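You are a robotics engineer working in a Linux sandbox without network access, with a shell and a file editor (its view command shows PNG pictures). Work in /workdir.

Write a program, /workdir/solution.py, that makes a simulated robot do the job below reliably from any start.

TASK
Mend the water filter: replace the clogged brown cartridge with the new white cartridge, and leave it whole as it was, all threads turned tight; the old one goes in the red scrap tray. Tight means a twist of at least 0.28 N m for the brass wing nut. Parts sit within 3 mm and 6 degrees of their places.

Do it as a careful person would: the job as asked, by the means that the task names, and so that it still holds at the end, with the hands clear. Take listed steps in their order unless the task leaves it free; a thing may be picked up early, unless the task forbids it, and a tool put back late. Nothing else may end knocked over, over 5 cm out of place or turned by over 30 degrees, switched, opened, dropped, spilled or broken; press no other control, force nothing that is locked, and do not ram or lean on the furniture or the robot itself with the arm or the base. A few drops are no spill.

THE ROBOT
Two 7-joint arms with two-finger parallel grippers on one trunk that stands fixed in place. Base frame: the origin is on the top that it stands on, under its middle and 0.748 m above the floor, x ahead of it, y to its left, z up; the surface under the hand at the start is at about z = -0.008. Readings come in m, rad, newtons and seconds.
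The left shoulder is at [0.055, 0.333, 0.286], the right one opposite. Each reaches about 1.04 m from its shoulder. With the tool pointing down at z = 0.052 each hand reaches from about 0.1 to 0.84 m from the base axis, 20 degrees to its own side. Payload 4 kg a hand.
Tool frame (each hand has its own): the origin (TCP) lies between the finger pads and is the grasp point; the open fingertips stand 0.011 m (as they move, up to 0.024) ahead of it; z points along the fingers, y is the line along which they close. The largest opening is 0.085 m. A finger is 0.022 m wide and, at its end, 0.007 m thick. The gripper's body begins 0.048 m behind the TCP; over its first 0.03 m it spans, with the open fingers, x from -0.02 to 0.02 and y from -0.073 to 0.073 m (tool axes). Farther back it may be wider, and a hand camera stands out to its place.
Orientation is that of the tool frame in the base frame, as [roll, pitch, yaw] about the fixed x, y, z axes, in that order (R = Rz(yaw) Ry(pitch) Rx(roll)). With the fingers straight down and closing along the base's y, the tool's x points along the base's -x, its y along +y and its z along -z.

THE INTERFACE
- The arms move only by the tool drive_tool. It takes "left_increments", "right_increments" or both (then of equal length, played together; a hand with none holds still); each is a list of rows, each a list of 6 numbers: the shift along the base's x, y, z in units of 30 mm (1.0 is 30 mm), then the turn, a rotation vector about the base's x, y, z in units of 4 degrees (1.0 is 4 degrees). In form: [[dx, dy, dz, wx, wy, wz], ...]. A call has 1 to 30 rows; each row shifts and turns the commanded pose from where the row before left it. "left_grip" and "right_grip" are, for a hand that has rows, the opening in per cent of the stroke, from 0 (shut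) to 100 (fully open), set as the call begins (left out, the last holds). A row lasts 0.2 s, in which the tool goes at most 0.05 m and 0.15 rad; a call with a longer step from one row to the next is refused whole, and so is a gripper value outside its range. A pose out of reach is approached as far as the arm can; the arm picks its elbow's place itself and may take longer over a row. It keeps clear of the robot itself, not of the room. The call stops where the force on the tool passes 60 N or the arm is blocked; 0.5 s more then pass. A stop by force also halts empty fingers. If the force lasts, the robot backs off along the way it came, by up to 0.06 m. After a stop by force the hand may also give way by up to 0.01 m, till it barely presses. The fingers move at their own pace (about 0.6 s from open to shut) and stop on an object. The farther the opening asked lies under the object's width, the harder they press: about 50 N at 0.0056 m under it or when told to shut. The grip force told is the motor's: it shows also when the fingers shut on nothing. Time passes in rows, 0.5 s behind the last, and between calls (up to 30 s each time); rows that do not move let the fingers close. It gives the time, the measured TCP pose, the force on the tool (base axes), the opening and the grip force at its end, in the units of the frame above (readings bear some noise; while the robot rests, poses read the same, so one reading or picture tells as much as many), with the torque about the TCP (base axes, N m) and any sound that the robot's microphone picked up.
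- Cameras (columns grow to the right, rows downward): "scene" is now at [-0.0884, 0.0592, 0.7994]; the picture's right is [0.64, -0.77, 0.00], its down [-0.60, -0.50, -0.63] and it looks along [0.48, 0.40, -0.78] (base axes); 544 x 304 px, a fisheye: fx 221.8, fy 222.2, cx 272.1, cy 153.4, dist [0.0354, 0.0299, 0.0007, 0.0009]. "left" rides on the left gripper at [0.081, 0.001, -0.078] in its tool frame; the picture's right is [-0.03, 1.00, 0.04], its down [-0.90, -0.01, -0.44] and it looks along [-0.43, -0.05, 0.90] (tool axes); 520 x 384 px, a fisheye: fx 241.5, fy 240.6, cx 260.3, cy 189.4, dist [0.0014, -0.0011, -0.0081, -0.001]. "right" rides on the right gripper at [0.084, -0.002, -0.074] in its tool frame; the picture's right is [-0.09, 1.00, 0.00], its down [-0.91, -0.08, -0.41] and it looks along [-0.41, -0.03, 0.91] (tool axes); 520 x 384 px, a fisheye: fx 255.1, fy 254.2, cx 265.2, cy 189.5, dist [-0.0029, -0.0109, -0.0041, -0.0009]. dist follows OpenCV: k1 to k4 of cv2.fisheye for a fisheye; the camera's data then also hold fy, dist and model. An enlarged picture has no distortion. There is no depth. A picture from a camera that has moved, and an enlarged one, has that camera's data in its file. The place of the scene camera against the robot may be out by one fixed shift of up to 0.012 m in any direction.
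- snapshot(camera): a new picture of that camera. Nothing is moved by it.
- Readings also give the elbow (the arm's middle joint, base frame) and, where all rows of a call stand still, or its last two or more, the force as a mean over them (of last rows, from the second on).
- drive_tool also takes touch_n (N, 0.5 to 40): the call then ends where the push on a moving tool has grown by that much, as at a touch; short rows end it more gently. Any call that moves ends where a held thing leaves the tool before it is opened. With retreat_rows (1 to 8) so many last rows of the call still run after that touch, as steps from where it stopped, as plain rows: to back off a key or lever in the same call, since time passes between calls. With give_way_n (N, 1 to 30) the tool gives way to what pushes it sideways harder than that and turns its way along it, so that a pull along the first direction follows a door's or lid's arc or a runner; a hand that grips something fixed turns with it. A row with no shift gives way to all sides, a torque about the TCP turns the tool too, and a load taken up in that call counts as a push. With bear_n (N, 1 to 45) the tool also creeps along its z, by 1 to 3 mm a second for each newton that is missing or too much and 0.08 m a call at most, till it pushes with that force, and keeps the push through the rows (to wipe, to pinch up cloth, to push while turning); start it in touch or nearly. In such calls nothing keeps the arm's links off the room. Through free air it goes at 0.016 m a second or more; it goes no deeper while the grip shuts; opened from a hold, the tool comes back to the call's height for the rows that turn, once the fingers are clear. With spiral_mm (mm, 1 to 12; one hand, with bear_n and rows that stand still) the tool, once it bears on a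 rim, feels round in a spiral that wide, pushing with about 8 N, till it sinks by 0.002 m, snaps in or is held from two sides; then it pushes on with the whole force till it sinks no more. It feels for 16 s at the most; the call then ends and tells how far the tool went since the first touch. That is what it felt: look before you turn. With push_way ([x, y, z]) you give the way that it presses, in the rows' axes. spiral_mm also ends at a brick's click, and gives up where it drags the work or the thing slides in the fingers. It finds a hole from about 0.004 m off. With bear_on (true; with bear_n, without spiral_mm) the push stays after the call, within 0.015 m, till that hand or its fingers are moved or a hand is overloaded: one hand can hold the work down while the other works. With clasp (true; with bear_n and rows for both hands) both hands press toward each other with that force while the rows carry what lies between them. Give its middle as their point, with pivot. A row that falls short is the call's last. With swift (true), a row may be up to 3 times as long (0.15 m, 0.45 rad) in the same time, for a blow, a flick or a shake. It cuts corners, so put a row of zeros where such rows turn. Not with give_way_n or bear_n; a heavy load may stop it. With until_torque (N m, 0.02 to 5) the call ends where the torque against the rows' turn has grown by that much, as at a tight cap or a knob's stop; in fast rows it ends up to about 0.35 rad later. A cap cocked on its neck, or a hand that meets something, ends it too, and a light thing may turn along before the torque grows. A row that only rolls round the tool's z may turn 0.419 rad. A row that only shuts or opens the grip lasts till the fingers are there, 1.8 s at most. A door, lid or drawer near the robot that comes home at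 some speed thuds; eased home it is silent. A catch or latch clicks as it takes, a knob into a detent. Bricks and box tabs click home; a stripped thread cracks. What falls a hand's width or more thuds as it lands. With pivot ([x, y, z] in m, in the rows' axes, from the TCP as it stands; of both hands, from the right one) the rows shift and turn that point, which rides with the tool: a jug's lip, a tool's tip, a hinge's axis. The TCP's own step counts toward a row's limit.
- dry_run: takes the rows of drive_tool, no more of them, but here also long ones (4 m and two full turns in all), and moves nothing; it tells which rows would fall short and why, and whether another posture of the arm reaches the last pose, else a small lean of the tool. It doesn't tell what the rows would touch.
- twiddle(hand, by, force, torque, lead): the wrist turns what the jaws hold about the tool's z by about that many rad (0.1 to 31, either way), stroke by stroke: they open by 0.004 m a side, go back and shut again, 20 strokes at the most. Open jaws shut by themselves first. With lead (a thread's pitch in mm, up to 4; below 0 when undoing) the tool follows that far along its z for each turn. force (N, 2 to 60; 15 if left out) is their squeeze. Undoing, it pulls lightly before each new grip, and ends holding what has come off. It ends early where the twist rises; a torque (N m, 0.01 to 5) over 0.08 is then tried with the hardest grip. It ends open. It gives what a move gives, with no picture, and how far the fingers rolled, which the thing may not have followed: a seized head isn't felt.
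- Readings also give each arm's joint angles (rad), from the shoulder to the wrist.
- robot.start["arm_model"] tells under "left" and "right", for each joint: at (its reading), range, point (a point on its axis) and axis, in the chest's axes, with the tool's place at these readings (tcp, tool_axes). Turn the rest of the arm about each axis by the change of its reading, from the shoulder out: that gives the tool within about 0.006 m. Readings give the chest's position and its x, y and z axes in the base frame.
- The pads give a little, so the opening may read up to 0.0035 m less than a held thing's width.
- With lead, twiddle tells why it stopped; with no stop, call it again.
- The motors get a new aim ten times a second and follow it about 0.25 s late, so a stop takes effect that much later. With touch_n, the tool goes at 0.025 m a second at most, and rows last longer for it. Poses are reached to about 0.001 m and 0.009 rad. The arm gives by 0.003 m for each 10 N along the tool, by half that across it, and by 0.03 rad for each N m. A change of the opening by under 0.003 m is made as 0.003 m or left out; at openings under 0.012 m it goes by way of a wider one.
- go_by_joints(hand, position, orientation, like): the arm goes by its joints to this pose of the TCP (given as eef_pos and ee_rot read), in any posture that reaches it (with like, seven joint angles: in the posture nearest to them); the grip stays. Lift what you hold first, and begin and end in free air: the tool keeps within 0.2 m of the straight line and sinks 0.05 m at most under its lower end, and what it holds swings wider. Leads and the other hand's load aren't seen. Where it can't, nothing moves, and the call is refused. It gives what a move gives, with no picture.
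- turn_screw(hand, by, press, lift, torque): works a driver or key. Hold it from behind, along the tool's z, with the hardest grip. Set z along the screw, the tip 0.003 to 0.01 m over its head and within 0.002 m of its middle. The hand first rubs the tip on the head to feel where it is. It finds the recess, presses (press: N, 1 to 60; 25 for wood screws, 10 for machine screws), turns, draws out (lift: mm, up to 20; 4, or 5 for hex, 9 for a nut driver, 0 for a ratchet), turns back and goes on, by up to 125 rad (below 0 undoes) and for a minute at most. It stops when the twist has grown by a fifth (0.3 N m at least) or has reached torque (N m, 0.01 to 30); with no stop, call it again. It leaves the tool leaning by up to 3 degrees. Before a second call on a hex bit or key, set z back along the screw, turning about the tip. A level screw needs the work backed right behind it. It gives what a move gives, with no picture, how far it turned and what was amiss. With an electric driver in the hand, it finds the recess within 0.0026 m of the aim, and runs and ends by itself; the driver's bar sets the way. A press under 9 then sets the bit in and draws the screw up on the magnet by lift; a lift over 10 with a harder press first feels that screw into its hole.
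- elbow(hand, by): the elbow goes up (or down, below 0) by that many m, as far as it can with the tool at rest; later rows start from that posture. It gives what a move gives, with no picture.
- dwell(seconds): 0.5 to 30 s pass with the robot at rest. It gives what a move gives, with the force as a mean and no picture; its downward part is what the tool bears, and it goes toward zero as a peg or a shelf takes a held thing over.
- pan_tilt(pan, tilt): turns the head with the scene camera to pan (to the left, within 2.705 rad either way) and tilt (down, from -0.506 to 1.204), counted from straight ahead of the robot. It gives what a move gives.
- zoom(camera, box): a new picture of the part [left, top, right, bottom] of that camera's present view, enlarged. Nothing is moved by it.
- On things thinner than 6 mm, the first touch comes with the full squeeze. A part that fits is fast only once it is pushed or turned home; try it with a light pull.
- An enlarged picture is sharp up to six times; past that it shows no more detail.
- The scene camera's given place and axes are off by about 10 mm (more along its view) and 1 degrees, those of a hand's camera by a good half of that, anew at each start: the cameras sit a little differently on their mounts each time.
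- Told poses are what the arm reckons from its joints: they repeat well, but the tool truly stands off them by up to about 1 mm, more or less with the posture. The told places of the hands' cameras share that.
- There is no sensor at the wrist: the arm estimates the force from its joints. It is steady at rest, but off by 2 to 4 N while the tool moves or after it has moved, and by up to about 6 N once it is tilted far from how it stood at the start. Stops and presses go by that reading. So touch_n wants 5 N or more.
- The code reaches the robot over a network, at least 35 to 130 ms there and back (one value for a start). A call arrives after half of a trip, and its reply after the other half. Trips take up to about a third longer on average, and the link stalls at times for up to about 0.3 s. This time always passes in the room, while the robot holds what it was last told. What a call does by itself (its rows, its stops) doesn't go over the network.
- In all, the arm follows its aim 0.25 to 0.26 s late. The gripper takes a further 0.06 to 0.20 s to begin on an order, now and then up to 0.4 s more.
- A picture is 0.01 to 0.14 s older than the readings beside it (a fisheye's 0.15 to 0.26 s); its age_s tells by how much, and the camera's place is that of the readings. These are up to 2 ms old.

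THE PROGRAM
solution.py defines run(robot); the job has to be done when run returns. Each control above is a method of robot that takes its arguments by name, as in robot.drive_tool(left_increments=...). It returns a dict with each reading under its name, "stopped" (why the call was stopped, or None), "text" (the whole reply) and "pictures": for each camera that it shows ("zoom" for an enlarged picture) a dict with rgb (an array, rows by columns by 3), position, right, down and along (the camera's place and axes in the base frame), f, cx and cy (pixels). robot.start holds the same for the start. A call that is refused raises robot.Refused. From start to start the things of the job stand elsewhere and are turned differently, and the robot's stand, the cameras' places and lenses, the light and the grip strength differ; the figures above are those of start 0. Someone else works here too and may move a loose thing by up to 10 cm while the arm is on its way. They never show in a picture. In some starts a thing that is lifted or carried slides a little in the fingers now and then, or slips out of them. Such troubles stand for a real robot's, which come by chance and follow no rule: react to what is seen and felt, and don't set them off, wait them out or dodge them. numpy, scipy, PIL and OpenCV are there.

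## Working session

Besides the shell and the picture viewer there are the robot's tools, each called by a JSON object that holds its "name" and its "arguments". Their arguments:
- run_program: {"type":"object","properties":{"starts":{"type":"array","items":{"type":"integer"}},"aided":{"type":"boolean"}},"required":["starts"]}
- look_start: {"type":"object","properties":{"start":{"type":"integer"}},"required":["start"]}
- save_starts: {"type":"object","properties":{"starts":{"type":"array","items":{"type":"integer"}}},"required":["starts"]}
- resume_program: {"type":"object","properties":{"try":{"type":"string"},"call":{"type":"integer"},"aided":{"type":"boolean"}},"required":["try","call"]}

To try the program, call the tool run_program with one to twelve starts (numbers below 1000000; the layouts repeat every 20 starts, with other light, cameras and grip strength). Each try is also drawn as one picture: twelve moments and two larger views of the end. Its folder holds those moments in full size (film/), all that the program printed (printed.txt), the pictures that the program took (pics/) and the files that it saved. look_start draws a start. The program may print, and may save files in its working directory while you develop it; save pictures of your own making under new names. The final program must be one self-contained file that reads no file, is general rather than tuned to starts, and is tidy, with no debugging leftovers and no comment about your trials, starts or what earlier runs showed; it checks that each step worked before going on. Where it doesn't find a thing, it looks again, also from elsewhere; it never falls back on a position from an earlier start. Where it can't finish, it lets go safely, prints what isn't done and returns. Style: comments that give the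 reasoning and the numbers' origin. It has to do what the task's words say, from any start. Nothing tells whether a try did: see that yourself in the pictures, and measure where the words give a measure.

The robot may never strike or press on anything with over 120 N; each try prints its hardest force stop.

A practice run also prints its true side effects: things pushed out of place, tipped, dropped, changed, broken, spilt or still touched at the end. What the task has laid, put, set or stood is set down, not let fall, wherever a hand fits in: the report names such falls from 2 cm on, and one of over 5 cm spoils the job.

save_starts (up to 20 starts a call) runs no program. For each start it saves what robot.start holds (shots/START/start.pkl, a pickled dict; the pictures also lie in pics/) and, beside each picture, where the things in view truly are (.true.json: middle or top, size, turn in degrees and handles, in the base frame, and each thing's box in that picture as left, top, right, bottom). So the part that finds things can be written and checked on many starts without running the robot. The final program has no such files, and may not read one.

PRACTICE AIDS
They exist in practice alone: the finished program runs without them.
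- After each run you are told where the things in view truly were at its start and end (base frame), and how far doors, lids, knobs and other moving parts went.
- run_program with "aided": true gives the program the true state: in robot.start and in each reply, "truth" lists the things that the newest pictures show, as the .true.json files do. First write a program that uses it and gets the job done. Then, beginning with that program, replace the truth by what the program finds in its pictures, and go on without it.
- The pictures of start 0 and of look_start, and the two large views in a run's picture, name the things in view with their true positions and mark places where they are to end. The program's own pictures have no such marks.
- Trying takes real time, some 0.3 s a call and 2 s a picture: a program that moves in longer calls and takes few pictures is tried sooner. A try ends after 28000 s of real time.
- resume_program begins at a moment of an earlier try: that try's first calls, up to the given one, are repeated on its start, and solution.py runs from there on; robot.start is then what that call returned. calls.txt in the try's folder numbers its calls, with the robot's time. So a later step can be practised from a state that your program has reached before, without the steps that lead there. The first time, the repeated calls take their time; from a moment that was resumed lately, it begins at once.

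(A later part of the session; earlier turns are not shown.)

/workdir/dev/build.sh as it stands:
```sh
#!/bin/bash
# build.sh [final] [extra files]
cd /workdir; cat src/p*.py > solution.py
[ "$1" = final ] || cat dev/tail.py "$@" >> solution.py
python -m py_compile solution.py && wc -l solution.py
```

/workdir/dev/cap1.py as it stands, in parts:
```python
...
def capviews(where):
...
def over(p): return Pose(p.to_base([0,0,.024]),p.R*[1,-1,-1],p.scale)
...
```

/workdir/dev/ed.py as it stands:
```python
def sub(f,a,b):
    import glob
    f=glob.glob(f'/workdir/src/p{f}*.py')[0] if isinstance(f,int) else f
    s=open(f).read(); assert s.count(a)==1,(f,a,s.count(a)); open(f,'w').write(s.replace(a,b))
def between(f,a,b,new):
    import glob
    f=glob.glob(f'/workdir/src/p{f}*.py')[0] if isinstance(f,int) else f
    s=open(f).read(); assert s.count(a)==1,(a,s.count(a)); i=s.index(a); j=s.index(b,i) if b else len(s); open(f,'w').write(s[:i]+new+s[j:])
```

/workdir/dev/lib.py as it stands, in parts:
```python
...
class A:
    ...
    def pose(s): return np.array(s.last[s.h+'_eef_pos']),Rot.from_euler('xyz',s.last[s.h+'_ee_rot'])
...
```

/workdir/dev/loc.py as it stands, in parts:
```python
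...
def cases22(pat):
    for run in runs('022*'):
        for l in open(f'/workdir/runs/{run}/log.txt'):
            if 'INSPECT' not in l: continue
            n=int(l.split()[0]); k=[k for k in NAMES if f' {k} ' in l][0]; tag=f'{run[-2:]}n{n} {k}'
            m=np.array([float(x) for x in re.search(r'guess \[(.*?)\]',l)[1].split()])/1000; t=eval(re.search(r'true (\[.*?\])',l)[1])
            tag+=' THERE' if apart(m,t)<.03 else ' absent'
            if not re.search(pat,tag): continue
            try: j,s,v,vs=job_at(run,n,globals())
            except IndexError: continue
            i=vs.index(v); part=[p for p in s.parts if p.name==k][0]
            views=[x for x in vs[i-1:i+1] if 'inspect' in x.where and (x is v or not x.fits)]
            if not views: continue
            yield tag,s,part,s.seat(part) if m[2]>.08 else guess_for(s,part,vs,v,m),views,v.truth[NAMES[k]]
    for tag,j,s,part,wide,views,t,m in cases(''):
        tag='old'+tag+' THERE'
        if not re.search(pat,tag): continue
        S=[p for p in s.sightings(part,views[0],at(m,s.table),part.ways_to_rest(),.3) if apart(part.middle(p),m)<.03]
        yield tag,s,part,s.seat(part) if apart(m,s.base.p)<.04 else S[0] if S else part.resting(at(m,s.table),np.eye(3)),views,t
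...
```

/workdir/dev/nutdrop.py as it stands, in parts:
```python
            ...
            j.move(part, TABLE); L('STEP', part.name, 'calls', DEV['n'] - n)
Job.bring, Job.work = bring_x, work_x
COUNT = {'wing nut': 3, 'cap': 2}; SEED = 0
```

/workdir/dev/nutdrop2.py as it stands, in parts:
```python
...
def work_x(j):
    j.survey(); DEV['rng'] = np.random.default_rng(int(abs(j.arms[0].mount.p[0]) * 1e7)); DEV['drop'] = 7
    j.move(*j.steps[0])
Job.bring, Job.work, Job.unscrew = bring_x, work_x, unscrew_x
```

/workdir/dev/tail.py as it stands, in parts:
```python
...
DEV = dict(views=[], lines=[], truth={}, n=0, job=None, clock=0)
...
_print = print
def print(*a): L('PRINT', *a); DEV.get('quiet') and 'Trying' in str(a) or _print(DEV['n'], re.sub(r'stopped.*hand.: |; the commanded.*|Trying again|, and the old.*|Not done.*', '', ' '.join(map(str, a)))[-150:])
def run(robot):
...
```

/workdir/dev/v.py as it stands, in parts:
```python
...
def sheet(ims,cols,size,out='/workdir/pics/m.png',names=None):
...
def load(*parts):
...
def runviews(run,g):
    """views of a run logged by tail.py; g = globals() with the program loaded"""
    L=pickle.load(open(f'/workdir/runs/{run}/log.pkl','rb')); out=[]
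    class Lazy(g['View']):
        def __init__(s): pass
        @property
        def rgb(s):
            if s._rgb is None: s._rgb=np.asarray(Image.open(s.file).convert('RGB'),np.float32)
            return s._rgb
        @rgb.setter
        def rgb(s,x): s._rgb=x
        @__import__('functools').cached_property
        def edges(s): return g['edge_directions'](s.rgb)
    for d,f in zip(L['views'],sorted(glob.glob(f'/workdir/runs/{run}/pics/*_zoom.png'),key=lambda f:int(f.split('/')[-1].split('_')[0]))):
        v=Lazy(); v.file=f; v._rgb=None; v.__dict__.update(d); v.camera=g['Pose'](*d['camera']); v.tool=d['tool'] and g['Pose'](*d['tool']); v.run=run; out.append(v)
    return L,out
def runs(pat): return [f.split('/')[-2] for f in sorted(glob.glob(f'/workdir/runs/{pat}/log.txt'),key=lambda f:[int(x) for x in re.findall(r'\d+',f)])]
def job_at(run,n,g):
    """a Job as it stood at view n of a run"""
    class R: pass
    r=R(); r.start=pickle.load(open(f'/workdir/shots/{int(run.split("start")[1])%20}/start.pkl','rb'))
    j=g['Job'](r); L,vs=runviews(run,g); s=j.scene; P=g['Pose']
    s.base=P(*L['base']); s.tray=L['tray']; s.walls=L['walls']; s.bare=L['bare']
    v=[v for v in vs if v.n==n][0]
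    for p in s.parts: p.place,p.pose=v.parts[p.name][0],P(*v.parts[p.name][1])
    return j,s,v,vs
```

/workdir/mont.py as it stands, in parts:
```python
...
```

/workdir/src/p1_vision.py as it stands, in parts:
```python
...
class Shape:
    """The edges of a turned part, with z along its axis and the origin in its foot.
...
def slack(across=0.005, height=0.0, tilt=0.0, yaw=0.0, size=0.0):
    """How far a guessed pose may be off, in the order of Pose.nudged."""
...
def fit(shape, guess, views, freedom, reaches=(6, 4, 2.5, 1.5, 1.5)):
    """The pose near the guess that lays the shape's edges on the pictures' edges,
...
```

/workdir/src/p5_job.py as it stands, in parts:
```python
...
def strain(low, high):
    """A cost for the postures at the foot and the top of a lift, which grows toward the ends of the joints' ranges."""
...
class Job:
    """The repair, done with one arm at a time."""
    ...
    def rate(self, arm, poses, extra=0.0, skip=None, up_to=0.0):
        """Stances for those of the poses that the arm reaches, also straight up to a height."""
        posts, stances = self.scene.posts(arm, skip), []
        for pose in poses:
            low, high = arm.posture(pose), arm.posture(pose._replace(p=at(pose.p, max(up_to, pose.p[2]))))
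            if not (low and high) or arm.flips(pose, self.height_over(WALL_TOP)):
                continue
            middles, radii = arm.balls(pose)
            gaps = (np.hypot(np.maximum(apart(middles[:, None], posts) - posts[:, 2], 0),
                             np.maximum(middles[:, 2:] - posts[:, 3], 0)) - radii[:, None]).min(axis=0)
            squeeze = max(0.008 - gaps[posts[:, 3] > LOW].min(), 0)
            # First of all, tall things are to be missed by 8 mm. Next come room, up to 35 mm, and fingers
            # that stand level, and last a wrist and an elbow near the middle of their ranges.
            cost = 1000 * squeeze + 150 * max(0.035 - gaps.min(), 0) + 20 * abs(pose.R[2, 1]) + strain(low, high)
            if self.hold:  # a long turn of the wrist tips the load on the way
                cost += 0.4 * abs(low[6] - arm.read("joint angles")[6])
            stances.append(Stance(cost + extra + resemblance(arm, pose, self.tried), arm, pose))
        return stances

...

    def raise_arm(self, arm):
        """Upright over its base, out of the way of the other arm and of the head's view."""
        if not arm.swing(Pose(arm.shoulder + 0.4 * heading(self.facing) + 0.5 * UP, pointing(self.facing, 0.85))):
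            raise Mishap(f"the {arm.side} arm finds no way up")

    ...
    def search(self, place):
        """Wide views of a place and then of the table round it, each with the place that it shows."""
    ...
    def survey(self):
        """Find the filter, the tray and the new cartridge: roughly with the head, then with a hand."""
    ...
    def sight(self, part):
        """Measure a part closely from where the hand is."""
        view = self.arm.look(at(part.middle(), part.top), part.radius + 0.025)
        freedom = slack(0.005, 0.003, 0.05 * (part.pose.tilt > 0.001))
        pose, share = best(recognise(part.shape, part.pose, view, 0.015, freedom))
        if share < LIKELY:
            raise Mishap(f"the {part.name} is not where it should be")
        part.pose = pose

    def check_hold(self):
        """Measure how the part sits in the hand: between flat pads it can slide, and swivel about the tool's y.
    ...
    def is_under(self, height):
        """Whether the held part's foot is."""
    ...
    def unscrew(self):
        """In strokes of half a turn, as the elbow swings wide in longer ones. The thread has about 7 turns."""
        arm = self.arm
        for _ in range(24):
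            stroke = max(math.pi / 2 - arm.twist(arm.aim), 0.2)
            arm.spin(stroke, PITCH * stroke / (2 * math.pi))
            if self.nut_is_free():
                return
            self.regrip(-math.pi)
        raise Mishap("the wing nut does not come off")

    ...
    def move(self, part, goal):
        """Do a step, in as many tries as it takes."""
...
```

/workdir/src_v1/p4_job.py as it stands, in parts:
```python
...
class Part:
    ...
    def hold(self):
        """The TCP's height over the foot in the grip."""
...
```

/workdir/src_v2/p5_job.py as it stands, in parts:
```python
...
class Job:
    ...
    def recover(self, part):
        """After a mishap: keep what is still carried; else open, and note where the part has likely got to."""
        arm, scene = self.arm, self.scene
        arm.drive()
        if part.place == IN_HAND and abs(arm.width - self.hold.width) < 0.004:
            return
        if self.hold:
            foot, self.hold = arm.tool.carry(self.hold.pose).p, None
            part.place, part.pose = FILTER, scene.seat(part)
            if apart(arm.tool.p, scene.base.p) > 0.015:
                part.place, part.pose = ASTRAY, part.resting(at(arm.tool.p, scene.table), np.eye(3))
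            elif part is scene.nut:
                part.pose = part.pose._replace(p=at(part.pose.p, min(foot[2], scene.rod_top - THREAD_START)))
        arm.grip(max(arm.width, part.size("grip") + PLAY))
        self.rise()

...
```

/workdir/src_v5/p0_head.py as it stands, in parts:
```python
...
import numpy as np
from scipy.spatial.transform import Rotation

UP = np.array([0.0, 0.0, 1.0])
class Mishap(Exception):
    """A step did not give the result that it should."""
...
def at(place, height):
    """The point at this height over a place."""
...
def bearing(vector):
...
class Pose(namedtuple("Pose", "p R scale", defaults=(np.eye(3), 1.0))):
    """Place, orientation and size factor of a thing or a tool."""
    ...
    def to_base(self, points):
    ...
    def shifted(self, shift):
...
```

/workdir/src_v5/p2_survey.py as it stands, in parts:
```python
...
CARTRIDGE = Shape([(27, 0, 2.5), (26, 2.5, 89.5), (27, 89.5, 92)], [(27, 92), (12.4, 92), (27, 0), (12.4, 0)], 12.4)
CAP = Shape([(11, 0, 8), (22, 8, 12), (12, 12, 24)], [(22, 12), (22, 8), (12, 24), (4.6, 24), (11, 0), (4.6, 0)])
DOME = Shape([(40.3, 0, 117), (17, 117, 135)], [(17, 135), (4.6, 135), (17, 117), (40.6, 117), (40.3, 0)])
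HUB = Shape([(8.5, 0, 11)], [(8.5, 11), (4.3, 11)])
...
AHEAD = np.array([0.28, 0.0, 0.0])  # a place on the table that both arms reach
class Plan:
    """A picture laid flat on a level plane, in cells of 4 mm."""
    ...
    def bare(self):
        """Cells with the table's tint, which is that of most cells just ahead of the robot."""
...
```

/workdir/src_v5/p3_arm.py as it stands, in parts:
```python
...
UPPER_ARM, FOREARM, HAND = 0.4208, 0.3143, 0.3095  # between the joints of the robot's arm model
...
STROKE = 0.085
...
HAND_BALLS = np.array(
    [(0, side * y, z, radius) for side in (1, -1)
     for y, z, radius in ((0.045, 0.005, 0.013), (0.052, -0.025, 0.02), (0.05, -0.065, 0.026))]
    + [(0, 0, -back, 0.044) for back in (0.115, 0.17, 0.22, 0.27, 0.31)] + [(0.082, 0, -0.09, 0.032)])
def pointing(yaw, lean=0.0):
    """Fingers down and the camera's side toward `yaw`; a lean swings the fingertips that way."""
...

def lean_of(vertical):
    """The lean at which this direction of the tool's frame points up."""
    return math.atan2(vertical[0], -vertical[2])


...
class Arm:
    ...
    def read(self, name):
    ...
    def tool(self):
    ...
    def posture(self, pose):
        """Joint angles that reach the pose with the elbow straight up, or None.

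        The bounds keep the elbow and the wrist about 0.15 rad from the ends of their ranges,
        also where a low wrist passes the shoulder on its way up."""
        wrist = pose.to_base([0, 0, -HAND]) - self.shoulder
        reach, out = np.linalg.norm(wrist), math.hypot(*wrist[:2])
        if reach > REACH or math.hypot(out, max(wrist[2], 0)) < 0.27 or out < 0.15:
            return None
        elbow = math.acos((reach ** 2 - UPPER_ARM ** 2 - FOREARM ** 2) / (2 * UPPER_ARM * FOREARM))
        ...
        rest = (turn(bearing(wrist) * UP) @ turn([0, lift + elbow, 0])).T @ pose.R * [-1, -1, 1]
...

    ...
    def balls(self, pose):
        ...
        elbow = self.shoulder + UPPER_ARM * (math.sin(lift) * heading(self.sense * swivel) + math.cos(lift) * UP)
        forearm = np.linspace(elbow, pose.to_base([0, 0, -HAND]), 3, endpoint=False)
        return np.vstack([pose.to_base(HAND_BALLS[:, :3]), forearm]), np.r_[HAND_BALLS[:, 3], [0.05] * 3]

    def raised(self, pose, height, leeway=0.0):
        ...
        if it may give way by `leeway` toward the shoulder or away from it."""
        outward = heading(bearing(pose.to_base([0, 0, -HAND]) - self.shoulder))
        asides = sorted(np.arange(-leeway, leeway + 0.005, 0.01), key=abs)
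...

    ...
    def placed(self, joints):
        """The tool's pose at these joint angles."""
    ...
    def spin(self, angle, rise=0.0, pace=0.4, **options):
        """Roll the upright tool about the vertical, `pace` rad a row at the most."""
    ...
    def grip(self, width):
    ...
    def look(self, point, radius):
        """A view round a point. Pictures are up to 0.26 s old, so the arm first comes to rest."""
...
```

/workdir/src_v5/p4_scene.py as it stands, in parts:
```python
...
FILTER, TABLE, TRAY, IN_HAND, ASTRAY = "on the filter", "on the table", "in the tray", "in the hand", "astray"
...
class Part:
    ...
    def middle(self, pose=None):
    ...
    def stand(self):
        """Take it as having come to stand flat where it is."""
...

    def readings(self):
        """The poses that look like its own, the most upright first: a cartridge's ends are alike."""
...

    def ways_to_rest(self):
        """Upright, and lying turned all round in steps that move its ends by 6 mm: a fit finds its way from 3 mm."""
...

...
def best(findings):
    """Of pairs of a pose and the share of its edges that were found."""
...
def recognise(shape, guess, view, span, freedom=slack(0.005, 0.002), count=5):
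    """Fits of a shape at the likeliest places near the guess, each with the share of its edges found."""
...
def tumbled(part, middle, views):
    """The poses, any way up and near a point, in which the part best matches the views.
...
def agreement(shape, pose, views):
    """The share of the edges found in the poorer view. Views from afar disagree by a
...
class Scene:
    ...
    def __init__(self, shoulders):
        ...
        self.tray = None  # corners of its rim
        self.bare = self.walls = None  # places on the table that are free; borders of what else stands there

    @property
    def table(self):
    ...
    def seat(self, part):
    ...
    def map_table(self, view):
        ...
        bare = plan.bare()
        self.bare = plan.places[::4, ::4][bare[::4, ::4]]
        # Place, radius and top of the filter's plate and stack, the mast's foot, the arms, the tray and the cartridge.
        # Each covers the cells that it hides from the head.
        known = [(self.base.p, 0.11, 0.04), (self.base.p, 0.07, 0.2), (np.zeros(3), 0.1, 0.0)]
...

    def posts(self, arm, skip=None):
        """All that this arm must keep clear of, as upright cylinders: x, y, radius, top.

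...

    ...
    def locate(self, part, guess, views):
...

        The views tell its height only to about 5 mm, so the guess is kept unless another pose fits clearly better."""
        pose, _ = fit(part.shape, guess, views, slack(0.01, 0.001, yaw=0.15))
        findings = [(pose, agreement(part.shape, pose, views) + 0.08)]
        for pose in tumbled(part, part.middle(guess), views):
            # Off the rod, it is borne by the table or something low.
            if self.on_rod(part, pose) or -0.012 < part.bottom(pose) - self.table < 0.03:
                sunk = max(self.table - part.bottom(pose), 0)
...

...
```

View /tmp/m.png

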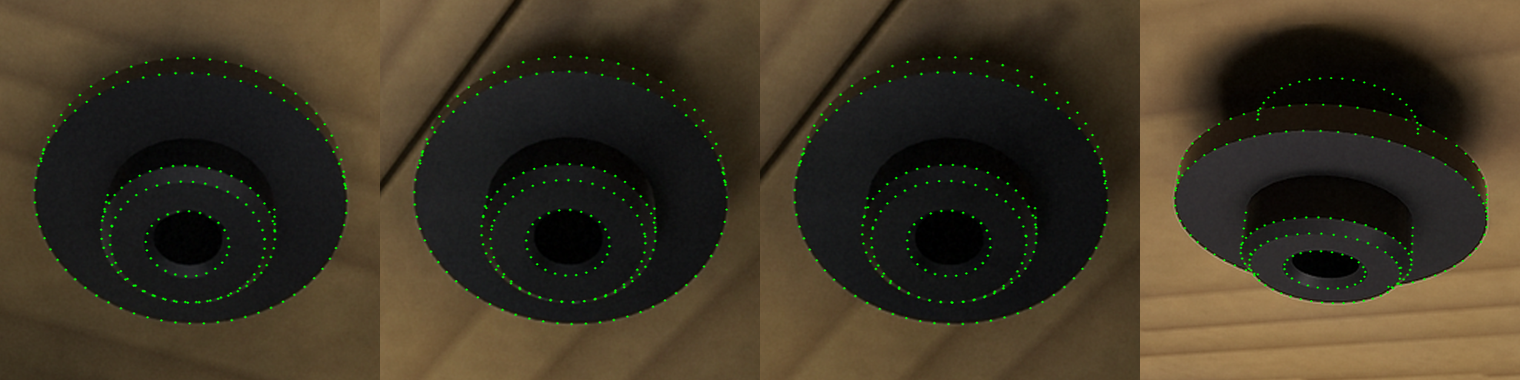

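```bash
cd /workdir/dev && cat > cap2.py <<'EOF'
from cap1 import *
import sys
from multiprocessing import Pool
D=[(11.8,1.2,8),(22,8,12),(12,12,24)]; B=[(22,12),(22,8),(12,24),(4.6,24)]
SH={'old':CAP,
 'a':Shape(D,B+[(11.8,1.5),(4.6,1.2)]),
 'b':Shape(D,B+[(11.8,1.5),(4.6,1.2),(11.8,8)]),
 'c':Shape(D,B+[(11.8,1.5),(4.6,1.2),(11.8,8),(12,12)])}
def up_pose(t,L):
    s=L['base'][2]; return Pose(np.array(t['centre'])-.012*s*UP,scale=s)
def one(i):
    v,t,L,prev=V[i]; out={}
    g=up_pose(t,L); onrod=t['centre'][2]>.08
    if onrod and t['tilt']>90: g=g.shifted(.004*UP)
    f=over(g).shifted(-.004*UP*onrod)
    for k,sh in SH.items():
        if MODE=='sight': out[k]=[best(recognise(sh,p,v,.015,slack(.005,.003)))[1] for p in (g,f)]
        else: out[k]=[agreement(sh,fit(sh,p,[prev,v],slack(.01,.001,yaw=.15))[0],[prev,v]) for p in (g,f)]
    v.rgb=None; v.__dict__.pop('edges',None)
    return t['tilt']>90,onrod,out
for MODE in ('sight','inspect'):
    V=[x for x in capviews(MODE) if x[1]['tilt']>177 or x[1]['tilt']<3]
    with Pool(4) as p: R=p.map(one,range(len(V)))
    for flipped in (False,True):
        for rod in (False,True):
            r=[o for f,n,o in R if f==flipped and n==rod]
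            if not r: continue
            print(MODE,'flipped' if flipped else 'upright','rod' if rod else 'table',len(r))
            for k in SH:
                a=np.array([o[k] for o in r]); right=a[:,int(flipped)]; d=right-a[:,1-flipped]
                print('   ',k,'right',np.round(np.percentile(right,[0,10,50]),2),'lead',np.round(np.percentile(d,[0,10,50]),2))
EOF
time OMP_NUM_THREADS=1 timeout 550 python cap2.py
```

```text
sight upright table 87
    old right [0.74 0.77 0.82] lead [0.23 0.25 0.4 ]
    a right [0.74 0.77 0.82] lead [0.2  0.23 0.27]
    b right [0.74 0.77 0.82] lead [0.19 0.21 0.25]
    c right [0.72 0.75 0.81] lead [0.19 0.2  0.23]
sight upright rod 81
    old right [0.65 0.71 0.74] lead [0.16 0.19 0.22]
    a right [0.65 0.71 0.74] lead [0.12 0.16 0.19]
    b right [0.65 0.71 0.74] lead [0.09 0.16 0.17]
    c right [0.66 0.69 0.73] lead [0.1  0.14 0.17]
sight flipped table 11
    old right [0.53 0.53 0.57] lead [-0.02  0.01  0.04]
    a right [0.67 0.71 0.79] lead [0.24 0.25 0.27]
    b right [0.67 0.7  0.78] lead [0.23 0.23 0.27]
    c right [0.67 0.7  0.78] lead [0.23 0.23 0.28]
sight flipped rod 12
    old right [0.49 0.54 0.57] lead [0.   0.01 0.03]
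    a right [0.69 0.73 0.76] lead [0.21 0.21 0.23]
    b right [0.71 0.71 0.76] lead [0.19 0.2  0.21]
    c right [0.71 0.71 0.76] lead [0.19 0.2  0.21]
inspect upright table 25
    old right [0.74 0.77 0.82] lead [0.17 0.18 0.21]
    a right [0.74 0.77 0.82] lead [0.12 0.16 0.2 ]
    b right [0.74 0.77 0.82] lead [0.19 0.22 0.25]
    c right [0.74 0.77 0.8 ] lead [0.16 0.18 0.24]
inspect upright rod 3
    old right [0.65 0.65 0.67] lead [0.16 0.17 0.18]
    a right [0.65 0.65 0.67] lead [0.16 0.16 0.19]
    b right [0.65 0.65 0.67] lead [0.12 0.13 0.15]
    c right [0.68 0.68 0.69] lead [0.15 0.15 0.16]
inspect flipped table 10
    old right [0.51 0.52 0.61] lead [-0.05 -0.01  0.04]
    a right [0.75 0.81 0.84] lead [0.21 0.23 0.27]
    b right [0.78 0.81 0.84] lead [0.24 0.24 0.28]
    c right [0.78 0.81 0.84] lead [0.22 0.23 0.26]
inspect flipped rod 6
    old right [0.53 0.53 0.55] lead [-0.01 -0.    0.01]
    a right [0.71 0.71 0.73] lead [0.18 0.18 0.19]
    b right [0.72 0.72 0.74] lead [0.19 0.19 0.2 ]
    c right [0.72 0.72 0.74] lead [0.16 0.17 0.19]
real	0m49.809s
user	1m36.066s
sys	0m1.597s
```

```bash
cd /workdir && ls runs/031_start16/film | head -20; ls runs/031_start16/pics | head -4; python mont.py /tmp/m.png 2 620 0 $(ls runs/031_start16/pics/*_zoom.png | sort -t/ -k4 -n | head -1) $(ls runs/031_start16/film/*.* | tail -1)
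```

```text
00_0s.png
01_75s.png
02_125s.png
03_248s.png
04_412s.png
05_751s.png
06_934s.png
07_1311s.png
08_1634s.png
09_2243s.png
10_2622s.png
11_2964s.png
000_left.json
000_left.png
000_right.json
000_right.png
```

View /tmp/m.png

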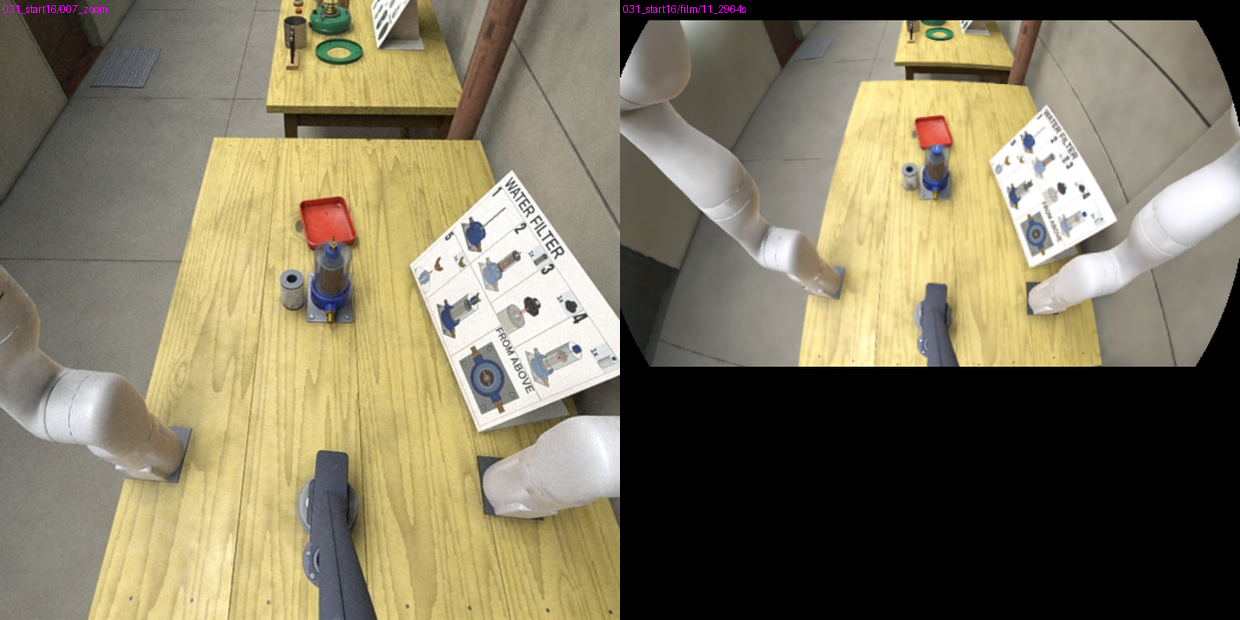

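```bash
cd /workdir && cat > /tmp/e2.py <<'EOF'
import sys; sys.path.insert(0,'/workdir/dev')
from ed import *
sub(0,'from scipy.spatial.transform','from scipy.spatial import ConvexHull\nfrom scipy.spatial.transform')
between(2,'CAP = Shape','DOME = Shape','''CAP = Shape([(11.8, 1.2, 8), (22, 8, 12), (12, 12, 24)],
            [(11.8, 1.5), (4.6, 1.2), (11.8, 8), (22, 8), (22, 12), (12, 24), (4.6, 24)])
''')
between(4,'    def readings(self):','    def ways_to_rest','''    def turned_over(self, pose):
        """That pose with the ends swapped."""
        return Pose(2 * self.middle(pose) - pose.p, pose.R * [1, -1, -1], pose.scale)

    def readings(self):
        """The poses that look like its own, the most upright first: a cartridge's ends are alike."""
        poses = [self.pose] + [self.turned_over(self.pose)] * (self.shape is CARTRIDGE)
        return sorted(poses, key=lambda pose: pose.tilt)

''')
between(4,'''        The views tell its height only''','''        for pose in tumbled(''','''        The views tell its height only to about 5 mm, so the guess is kept unless another pose fits clearly better.
        From afar the cap's two sides look alike, so it is guessed both ways up."""
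        guesses = [guess] + [part.turned_over(guess)] * (part is self.cap)
        poses = [fit(part.shape, pose, views, slack(0.01, 0.001, yaw=0.15))[0] for pose in guesses]
        findings = [(pose, agreement(part.shape, pose, views) + 0.08) for pose in poses]
''')
sub(4,'''        self.bare = self.walls = None  # places on the table that are free; borders of what else stands there
''','''        self.bare = self.walls = None  # places on the table that are free; borders of what else stands there
        self.sides = None  # of the table's outline: an outward normal and an offset for each
''')
sub(4,'''        self.bare = plan.places[::4, ::4][bare[::4, ::4]]
''','''        self.bare = plan.places[::4, ::4][bare[::4, ::4]]
        self.sides = ConvexHull(np.vstack([self.bare, self.shoulders, AHEAD])[:, :2]).equations
''')
sub(4,'''    def posts(self, arm, skip=None):''','''    def overhang(self, points):
        """How far the outermost of these points is past the table's edge, where the room's wall may be."""
        return max((points[:, :2] @ self.sides[:, :2].T + self.sides[:, 2]).max(), 0)

    def posts(self, arm, skip=None):''')
between(5,'''            # First of all, tall things''','''            if self.hold:  # a long turn''','''            # First of all, tall things are to be missed by 8 mm and the arm is to stay over the table.
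            cost = 1000 * squeeze + 200 * self.scene.overhang(middles)
            # Next come room, up to 35 mm, and level fingers, and last joints near the middle of their ranges.
            cost += 150 * max(0.035 - gaps.min(), 0) + 20 * abs(pose.R[2, 1]) + strain(low, high)
''')
sub(5,'''            raise Mishap(f"the {part.name} is not where it should be")
''','''            raise Mishap(f"the {part.name} is not where it should be")
        if part.shape is CAP and best(recognise(CAP, part.turned_over(pose), view, 0.015, freedom))[1] > share:
            raise Mishap("the cap is the other way up")
''')
sub(5,'''        arm = self.arm
        for _ in range(24):
''','''        arm, scene = self.arm, self.scene
        if not self.is_under(scene.seat(scene.nut).p[2] + 0.004):
            arm.spin(-0.8)  # a nut that has dropped onto the start of its thread jams unless it is first turned in
        for _ in range(24):
''')
EOF
python /tmp/e2.py && dev/build.sh && awk 'length>120' src/*.py; cd dev; cat > over.py <<'EOF'
from v import *
load()
for run in runs('02[345]*')+['031_start16']:
    L=pickle.load(open(f'/workdir/runs/{run}/log.pkl','rb'))
    if L.get('bare') is None: continue
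    class R: pass
    r=R(); r.start=pickle.load(open(f'/workdir/shots/{int(run.split("start")[1])%20}/start.pkl','rb')); j=Job(r); s=j.scene
    s.sides=ConvexHull(np.vstack([L['bare'],s.shoulders,AHEAD])[:,:2]).equations; o=[]
    for l in open(f'/workdir/runs/{run}/log.txt'):
        m=re.search(r'^ *(\d+) +\S+ (\S+) ([lr]) \[.* q \[([^\]]*)\]',l)
        if m and 'raise_arm' not in l:
            p=j.arms[m[3]=='r'].placed(np.array(m[4].split(),float)); o.append((round(float(s.overhang(p.to_base(HAND_BALLS[:,:3]))),2),m[2].replace('/swing','')[-28:],'leant' in l))
    b=L['bare']; print(run[4:],np.round(b[:,:2].min(0),2),np.round(b[:,:2].max(0),2),max(o)[:2] if max(o)[0] else '',[x[0] for x in o if x[2]] or '')
EOF
python over.py | head -40
```

```text
1811 solution.py
start120 [ 0.12 -0.32] [1.02 0.74] (0.02, 'move/grasp/lower/move') 
start122 [ 0.12 -0.7 ] [0.76 0.63]  
start126 [ 0.12 -0.45] [1.02 0.74]  
start127 [ 0.12 -0.75] [0.79 0.64]  
start128 [ 0.12 -0.75] [0.76 0.5 ] (0.26, 'move/find/overlook/look') 
start129 [ 0.12 -0.75] [0.75 0.71]  
start131 [ 0.12 -0.51] [1.02 0.48]  
start132 [ 0.12 -0.75] [0.83 0.66]  
start134 [ 0.12 -0.75] [0.92 0.72]  
start136 [ 0.12 -0.48] [1.02 0.47]  
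start121 [ 0.12 -0.75] [0.79 0.66]  
start123 [ 0.12 -0.75] [0.97 0.53]  
start124 [ 0.12 -0.35] [1.02 0.74]  
start125 [ 0.12 -0.75] [0.95 0.74]  
start130 [ 0.12 -0.75] [0.91 0.67]  
start133 [ 0.12 -0.4 ] [1.02 0.74]  
start44 [ 0.12 -0.33] [1.02 0.74] (0.02, 'move/grasp/lower/move') 
start45 [ 0.12 -0.75] [0.89 0.59] (0.14, 'hunt/inspect/look_twice/look') 
start50 [ 0.12 -0.75] [0.89 0.64]  
start55 [ 0.12 -0.75] [0.83 0.67] (0.18, 'nd/hunt/search/overlook/look') 
start59 [ 0.12 -0.48] [1.02 0.74] (0.02, 'move/set_down/lower/move') 
start16 [-0.17 -0.54] [1.02 0.43] (0.2, 'hunt/inspect/look_twice/look') [0.0, 0.0, 0.0, 0.0, 0.0, 0.0, 0.0, 0.0, 0.0, 0.0, 0.0, 0.0, 0.0, 0.0, 0.0, 0.0, 0.0, 0.0, 0.0, 0.0, 0.0, 0.0, 0.0, 0.0, 0.0]
```

```bash
cd /workdir/dev && cat > over.py <<'EOF'
from v import *
load()
ims=[];names=[];seen=set()
for run in ['031_start16']+runs('02[3-9]*')[::-1]+runs('03*')+runs('01[789]*'):
    L=pickle.load(open(f'/workdir/runs/{run}/log.pkl','rb')); k=int(run.split("start")[1])%20
    if L.get('bare') is None or k in seen: continue
    seen.add(k)
    class R: pass
    r=R(); r.start=pickle.load(open(f'/workdir/shots/{k}/start.pkl','rb')); j=Job(r); s=j.scene
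    wide=runviews(run,globals())[1][0]; plan=Plan(wide,AHEAD,.75); bare=plan.places[::4,::4][plan.bare()[::4,::4]]
    H=ConvexHull(np.vstack([bare,s.shoulders,AHEAD])[:,:2]); im=np.ascontiguousarray(plan.rgb.astype(np.uint8)); px=lambda p:tuple(((np.asarray(p)[:2]-plan.places[0,0,:2])/.004).astype(int).tolist())
    cv2.polylines(im,[np.array([px(p) for p in H.points[H.vertices]])],True,(0,255,0),2); o=[]
    for l in open(f'/workdir/runs/{run}/log.txt'):
        m=re.search(r'^ *(\d+) +\S+ (\S+) ([lr]) \[.* q \[([^\]]*)\]',l)
        if m and 'raise_arm' not in l:
            w=j.arms[m[3]=='r'].placed(np.array(m[4].split(),float)).to_base([0,0,-HAND]); cv2.circle(im,px(w),2,(255,0,0) if 'leant' in l else (0,0,255),-1)
            if 'leant' in l: o.append(round(float((H.equations[:,:2]@w[:2]+H.equations[:,2]).max()),2))
    ims.append((k,im)); o and print(run,min(o),max(o))
ims.sort(key=lambda x:x[0]); sheet([i for _,i in ims],5,290,'/tmp/m.png',[k for k,_ in ims])
EOF
python over.py
```

```text
031_start16 -0.45 0.0
```

View /tmp/m.png

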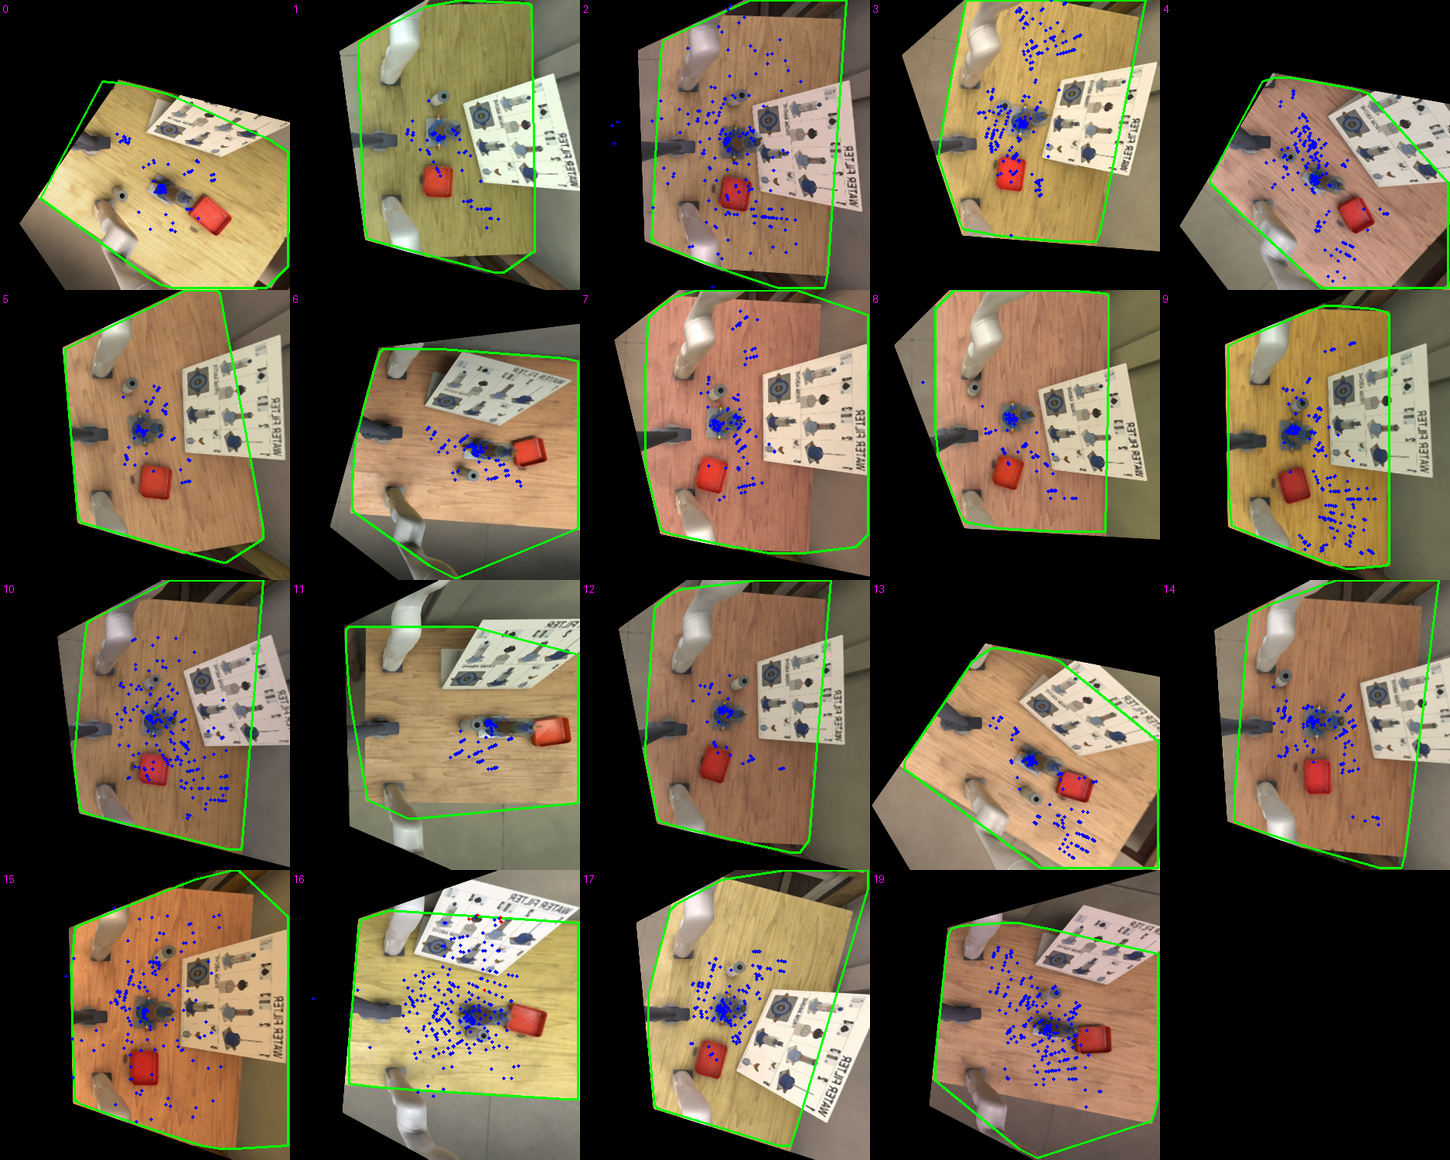

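```bash
cd /workdir && cat > /tmp/e3.py <<'EOF'
import sys; sys.path.insert(0,'/workdir/dev')
from ed import *
between(4,'    def overhang(self','    def posts(self','''    def inset(self, point):
        """How far a point is inside the table's edge, behind which the room's wall may stand."""
        return -(self.sides @ at(point, 1)).max()

''')
sub(5,'''            # First of all, tall things are to be missed by 8 mm and the arm is to stay over the table.
            cost = 1000 * squeeze + 200 * self.scene.overhang(middles)
''','''            # First of all, tall things are to be missed by 8 mm, and the wrist is to stay 8 cm inside the table's edge.
            cost = 1000 * squeeze + 300 * max(0.08 - self.scene.inset(wrist_of(pose)), 0)
''')
sub(3,'''def lean_of(vertical):''','''def wrist_of(tool):
    return tool.to_base([0, 0, -HAND])


def lean_of(vertical):''')
sub(3,'wrist = pose.to_base([0, 0, -HAND]) - self.shoulder','wrist = wrist_of(pose) - self.shoulder')
sub(3,'np.linspace(elbow, pose.to_base([0, 0, -HAND]), 3','np.linspace(elbow, wrist_of(pose), 3')
sub(3,'bearing(pose.to_base([0, 0, -HAND]) - self.shoulder)','bearing(wrist_of(pose) - self.shoulder)')
EOF
python /tmp/e3.py && awk 'length>120' src/*.py; python - <<'EOF'
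s=open('/workdir/dev/nutdrop2.py').read()
s=s.replace("Job.bring, Job.work, Job.unscrew = bring_x, work_x, unscrew_x","Job.bring, Job.work = bring_x, work_x").replace("DEV['drop'] = 7","DEV['drop'] = 6")
open('/workdir/dev/nutdrop3.py','w').write(s)
EOF
dev/build.sh dev/nutdrop3.py
```

```text
1843 solution.py
```

{"name": "run_program", "arguments": {"starts": [211,14,217,3], "aided": true}}

```text
start 211: the program ran to its end; ended at 511 s after 317 calls; force stops 0; side effects: none; picture: runs/034_start211/film.png
truly, at the start (base frame, m): white cartridge middle [0.426, -0.011, 0.043], turned -75.0 degrees; black sealing cap middle [0.573, 0.0, 0.14], turned -179.0 degrees; clear filter dome middle [0.573, 0.0, 0.111], turned -179.0 degrees; brass wing nut middle [0.573, 0.0, 0.191], turned -17.0 degrees; clogged brown cartridge middle [0.573, 0.0, 0.089], turned -179.0 degrees; bore scrap top [0.844, 0.028, 0.0], turned 172.0 degrees; leaflet middle [0.534, -0.294, 0.138], turned -180.0 degrees
truly, at the end (base frame, m): white cartridge middle [0.426, -0.011, 0.043], turned -75.0 degrees; black sealing cap middle [0.573, 0.0, 0.14], turned -179.0 degrees; clear filter dome middle [0.573, 0.0, 0.111], turned -179.0 degrees; brass wing nut middle [0.571, 0.177, 0.008], turned -162.0 degrees; clogged brown cartridge middle [0.573, 0.0, 0.089], turned -179.0 degrees; bore scrap top [0.844, 0.028, 0.0], turned 172.0 degrees
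314 The filter is mended
end 316 510.7

start 14: the program ran to its end; ended at 479 s after 310 calls; force stops 0; side effects: none; picture: runs/034_start14/film.png
truly, at the start (base frame, m): white cartridge middle [0.137, -0.234, 0.043], turned -63.0 degrees; black sealing cap middle [0.319, -0.022, 0.144], turned -85.0 degrees; clear filter dome middle [0.319, -0.022, 0.114], turned -85.0 degrees; brass wing nut middle [0.319, -0.022, 0.198], turned -85.0 degrees; clogged brown cartridge middle [0.319, -0.022, 0.091], turned -85.0 degrees; bore scrap top [0.319, 0.252, -0.002], turned -91.0 degrees; leaflet middle [0.671, -0.049, 0.117], turned -100.0 degrees; red scrap tray middle [0.319, 0.252, 0.009], turned -91.0 degrees
truly, at the end (base frame, m): white cartridge middle [0.137, -0.234, 0.043], turned -63.0 degrees; black sealing cap middle [0.319, -0.022, 0.144], turned -85.0 degrees; clear filter dome middle [0.319, -0.022, 0.114], turned -85.0 degrees; brass wing nut middle [0.154, -0.079, 0.005], turned -54.0 degrees; clogged brown cartridge middle [0.319, -0.022, 0.091], turned -85.0 degrees; bore scrap top [0.319, 0.252, -0.002], turned -91.0 degrees
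308 The filter is mended
end 310 479.2

start 217: the program ran to its end; ended at 557 s after 324 calls; force stops 0; side effects: none; picture: runs/034_start217/film.png
truly, at the start (base frame, m): white cartridge middle [0.302, -0.213, 0.039], turned -28.0 degrees; black sealing cap middle [0.267, -0.024, 0.13], turned -76.0 degrees; clear filter dome middle [0.267, -0.024, 0.102], turned -76.0 degrees; brass wing nut middle [0.267, -0.024, 0.177], turned -76.0 degrees; clogged brown cartridge middle [0.267, -0.024, 0.082], turned -76.0 degrees; bore scrap top [0.199, 0.219, -0.001], turned -76.0 degrees; leaflet middle [0.516, 0.117, 0.137], turned -66.0 degrees; red scrap tray middle [0.199, 0.219, 0.011], turned -76.0 degrees
truly, at the end (base frame, m): white cartridge middle [0.302, -0.213, 0.039], turned -28.0 degrees; black sealing cap middle [0.267, -0.024, 0.13], turned -76.0 degrees; clear filter dome middle [0.267, -0.024, 0.102], turned -76.0 degrees; brass wing nut middle [0.154, -0.158, 0.006], turned 159.0 degrees; clogged brown cartridge middle [0.267, -0.024, 0.082], turned -76.0 degrees; bore scrap top [0.199, 0.219, -0.001], turned -76.0 degrees
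322 The filter is mended
end 324 557.1

start 3: the program ran to its end; ended at 483 s after 303 calls; force stops 0; side effects: none; picture: runs/034_start3/film.png
truly, at the start (base frame, m): white cartridge middle [0.207, -0.174, 0.041], turned 147.0 degrees; black sealing cap middle [0.322, -0.114, 0.138], turned -79.0 degrees; clear filter dome middle [0.322, -0.114, 0.109], turned -79.0 degrees; brass wing nut middle [0.322, -0.114, 0.19], turned 180.0 degrees; clogged brown cartridge middle [0.322, -0.114, 0.087], turned -79.0 degrees; bore scrap top [0.267, 0.151, -0.002], turned -82.0 degrees
truly, at the end (base frame, m): white cartridge middle [0.207, -0.174, 0.041], turned 147.0 degrees; black sealing cap middle [0.322, -0.114, 0.138], turned -79.0 degrees; clear filter dome middle [0.322, -0.114, 0.109], turned -79.0 degrees; brass wing nut middle [0.17, -0.046, 0.005], turned -5.0 degrees; clogged brown cartridge middle [0.322, -0.114, 0.087], turned -79.0 degrees; bore scrap top [0.267, 0.151, -0.002], turned -82.0 degrees
301 The filter is mended
end 303 483.4
```

```bash
cd /workdir && for r in runs/034_start*; do echo $r; grep -E 'PRINT|DROP' $r/log.txt | grep -v injected | sed -E 's/ +/ /g; s/; the commanded.*//' | cut -c1-110; done
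```

```text
runs/034_start14
 113 173.1 DROP h 27 to [0.319, -0.022, 0.205] tilt 0 yaw -169.0
 144 218.0 DROP h 23 to [0.319, -0.022, 0.205] tilt 0 yaw -166.0
 173 259.1 DROP h 25 to [0.319, -0.022, 0.205] tilt 0 yaw 14.0
 204 306.5 DROP h 17 to [0.319, -0.022, 0.205] tilt 0 yaw -167.0
 235 353.4 DROP h 28 to [0.319, -0.022, 0.205] tilt 0 yaw 15.0
 266 400.4 DROP h 11 to [0.319, -0.022, 0.205] tilt 0 yaw -166.0
 308 471.9 PRINT The filter is mended, and the old cartridge is in the tray.
runs/034_start211
 120 200.5 DROP h 3 to [0.573, 0.0, 0.199] tilt 0 yaw 32.0
 152 249.8 DROP h 26 to [0.573, 0.0, 0.199] tilt 0 yaw 34.0
 181 293.5 DROP h 15 to [0.573, 0.0, 0.199] tilt 0 yaw -145.0
 213 341.9 DROP h 19 to [0.573, 0.0, 0.199] tilt 0 yaw 36.0
 244 389.3 DROP h 19 to [0.573, 0.0, 0.199] tilt 0 yaw -144.0
 275 436.1 DROP h 29 to [0.573, 0.0, 0.199] tilt 0 yaw 35.0
 314 503.7 PRINT The filter is mended, and the old cartridge is in the tray.
runs/034_start217
 131 214.1 DROP h 5 to [0.267, -0.024, 0.186] tilt 0 yaw 7.0
 163 263.7 DROP h 20 to [0.267, -0.024, 0.186] tilt 0 yaw 8.0
 192 320.3 DROP h 14 to [0.267, -0.024, 0.186] tilt 0 yaw -172.0
 224 380.0 DROP h 25 to [0.267, -0.024, 0.186] tilt 0 yaw 6.0
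 255 429.3 DROP h 7 to [0.267, -0.024, 0.186] tilt 0 yaw 8.0
 285 484.8 DROP h 21 to [0.267, -0.024, 0.186] tilt 0 yaw -174.0
 322 548.9 PRINT The filter is mended, and the old cartridge is in the tray.
runs/034_start3
 106 169.5 DROP h 12 to [0.322, -0.114, 0.196] tilt 0 yaw -163.0
 138 216.9 DROP h 6 to [0.322, -0.114, 0.196] tilt 0 yaw 9.0
 170 264.3 DROP h 24 to [0.322, -0.114, 0.196] tilt 0 yaw -172.0
 201 311.6 DROP h 17 to [0.322, -0.114, 0.196] tilt 0 yaw 6.0
 232 363.2 DROP h 22 to [0.322, -0.114, 0.196] tilt 0 yaw 8.0
 261 406.4 DROP h 7 to [0.322, -0.114, 0.196] tilt 0 yaw -172.0
 301 474.7 PRINT The filter is mended, and the old cartridge is in the tray.
```

```bash
cd /workdir && ls runs/026_start209; for r in runs/02[2789]_start*; do grep -E 'DROP old|STEP old' $r/log.txt | sed -E 's/ +/ /g' | cut -c1-130 | tr '\n' '|' | sed "s#^#${r:5}#"; echo; done 2>/dev/null | grep DROP | awk -F'calls' '$2+0<75' | head
```

```text
calls.txt
film
film.png
pics
printed.txt
solution.py
```

```bash
cd /workdir && cp -r src src_v6a && cat > dev/traydrop.py <<'EOF'
# fault injection (dev only): let the old cartridge fall over the tray; leave it there (far layout) or take it again
DEV['quiet'] = True
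_bring, _stay = Job.bring, Job.may_stay
def bring_x(j, place, spots):
    foot = _bring(j, place, spots)
    if place == TRAY and DEV['drop'] > 0:
        DEV['drop'] -= 1; arm = j.arm; g = DEV['rng']
        lean = lean_of(arm.aim.R[2]) + g.uniform(.15, .4)
        arm.move(Pose(at(arm.aim.p, foot[2] + j.hold.part.grip_height + g.uniform(.09, .15)), pointing(arm.aim.yaw, lean)))
        arm.grip(STROKE); arm.move(arm.aim.shifted(.03 * UP)); arm.grip(0); arm.look(foot, .15)
        t = DEV['truth']['clogged brown cartridge']; L('DROP to', t['centre'], 'tilt', t.get('tilt'), 'off', np.round(np.subtract(t['centre'], foot), 3))
        raise Mishap('injected')
    return foot
def stay_x(j, part, goal):
    r = _stay(j, part, goal); L('STAY', r)
    return r and (goal != TRAY or j.scene.base.p[0] > .45)
def work_x(j):
    j.survey(); DEV['rng'] = np.random.default_rng(int(abs(j.arms[0].mount.p[0]) * 1e7)); DEV['drop'] = 3
    for step in j.steps[:4]: j.move(*step)
Job.bring, Job.work, Job.may_stay = bring_x, work_x, stay_x
EOF
dev/build.sh dev/traydrop.py
```

```text
1835 solution.py
```

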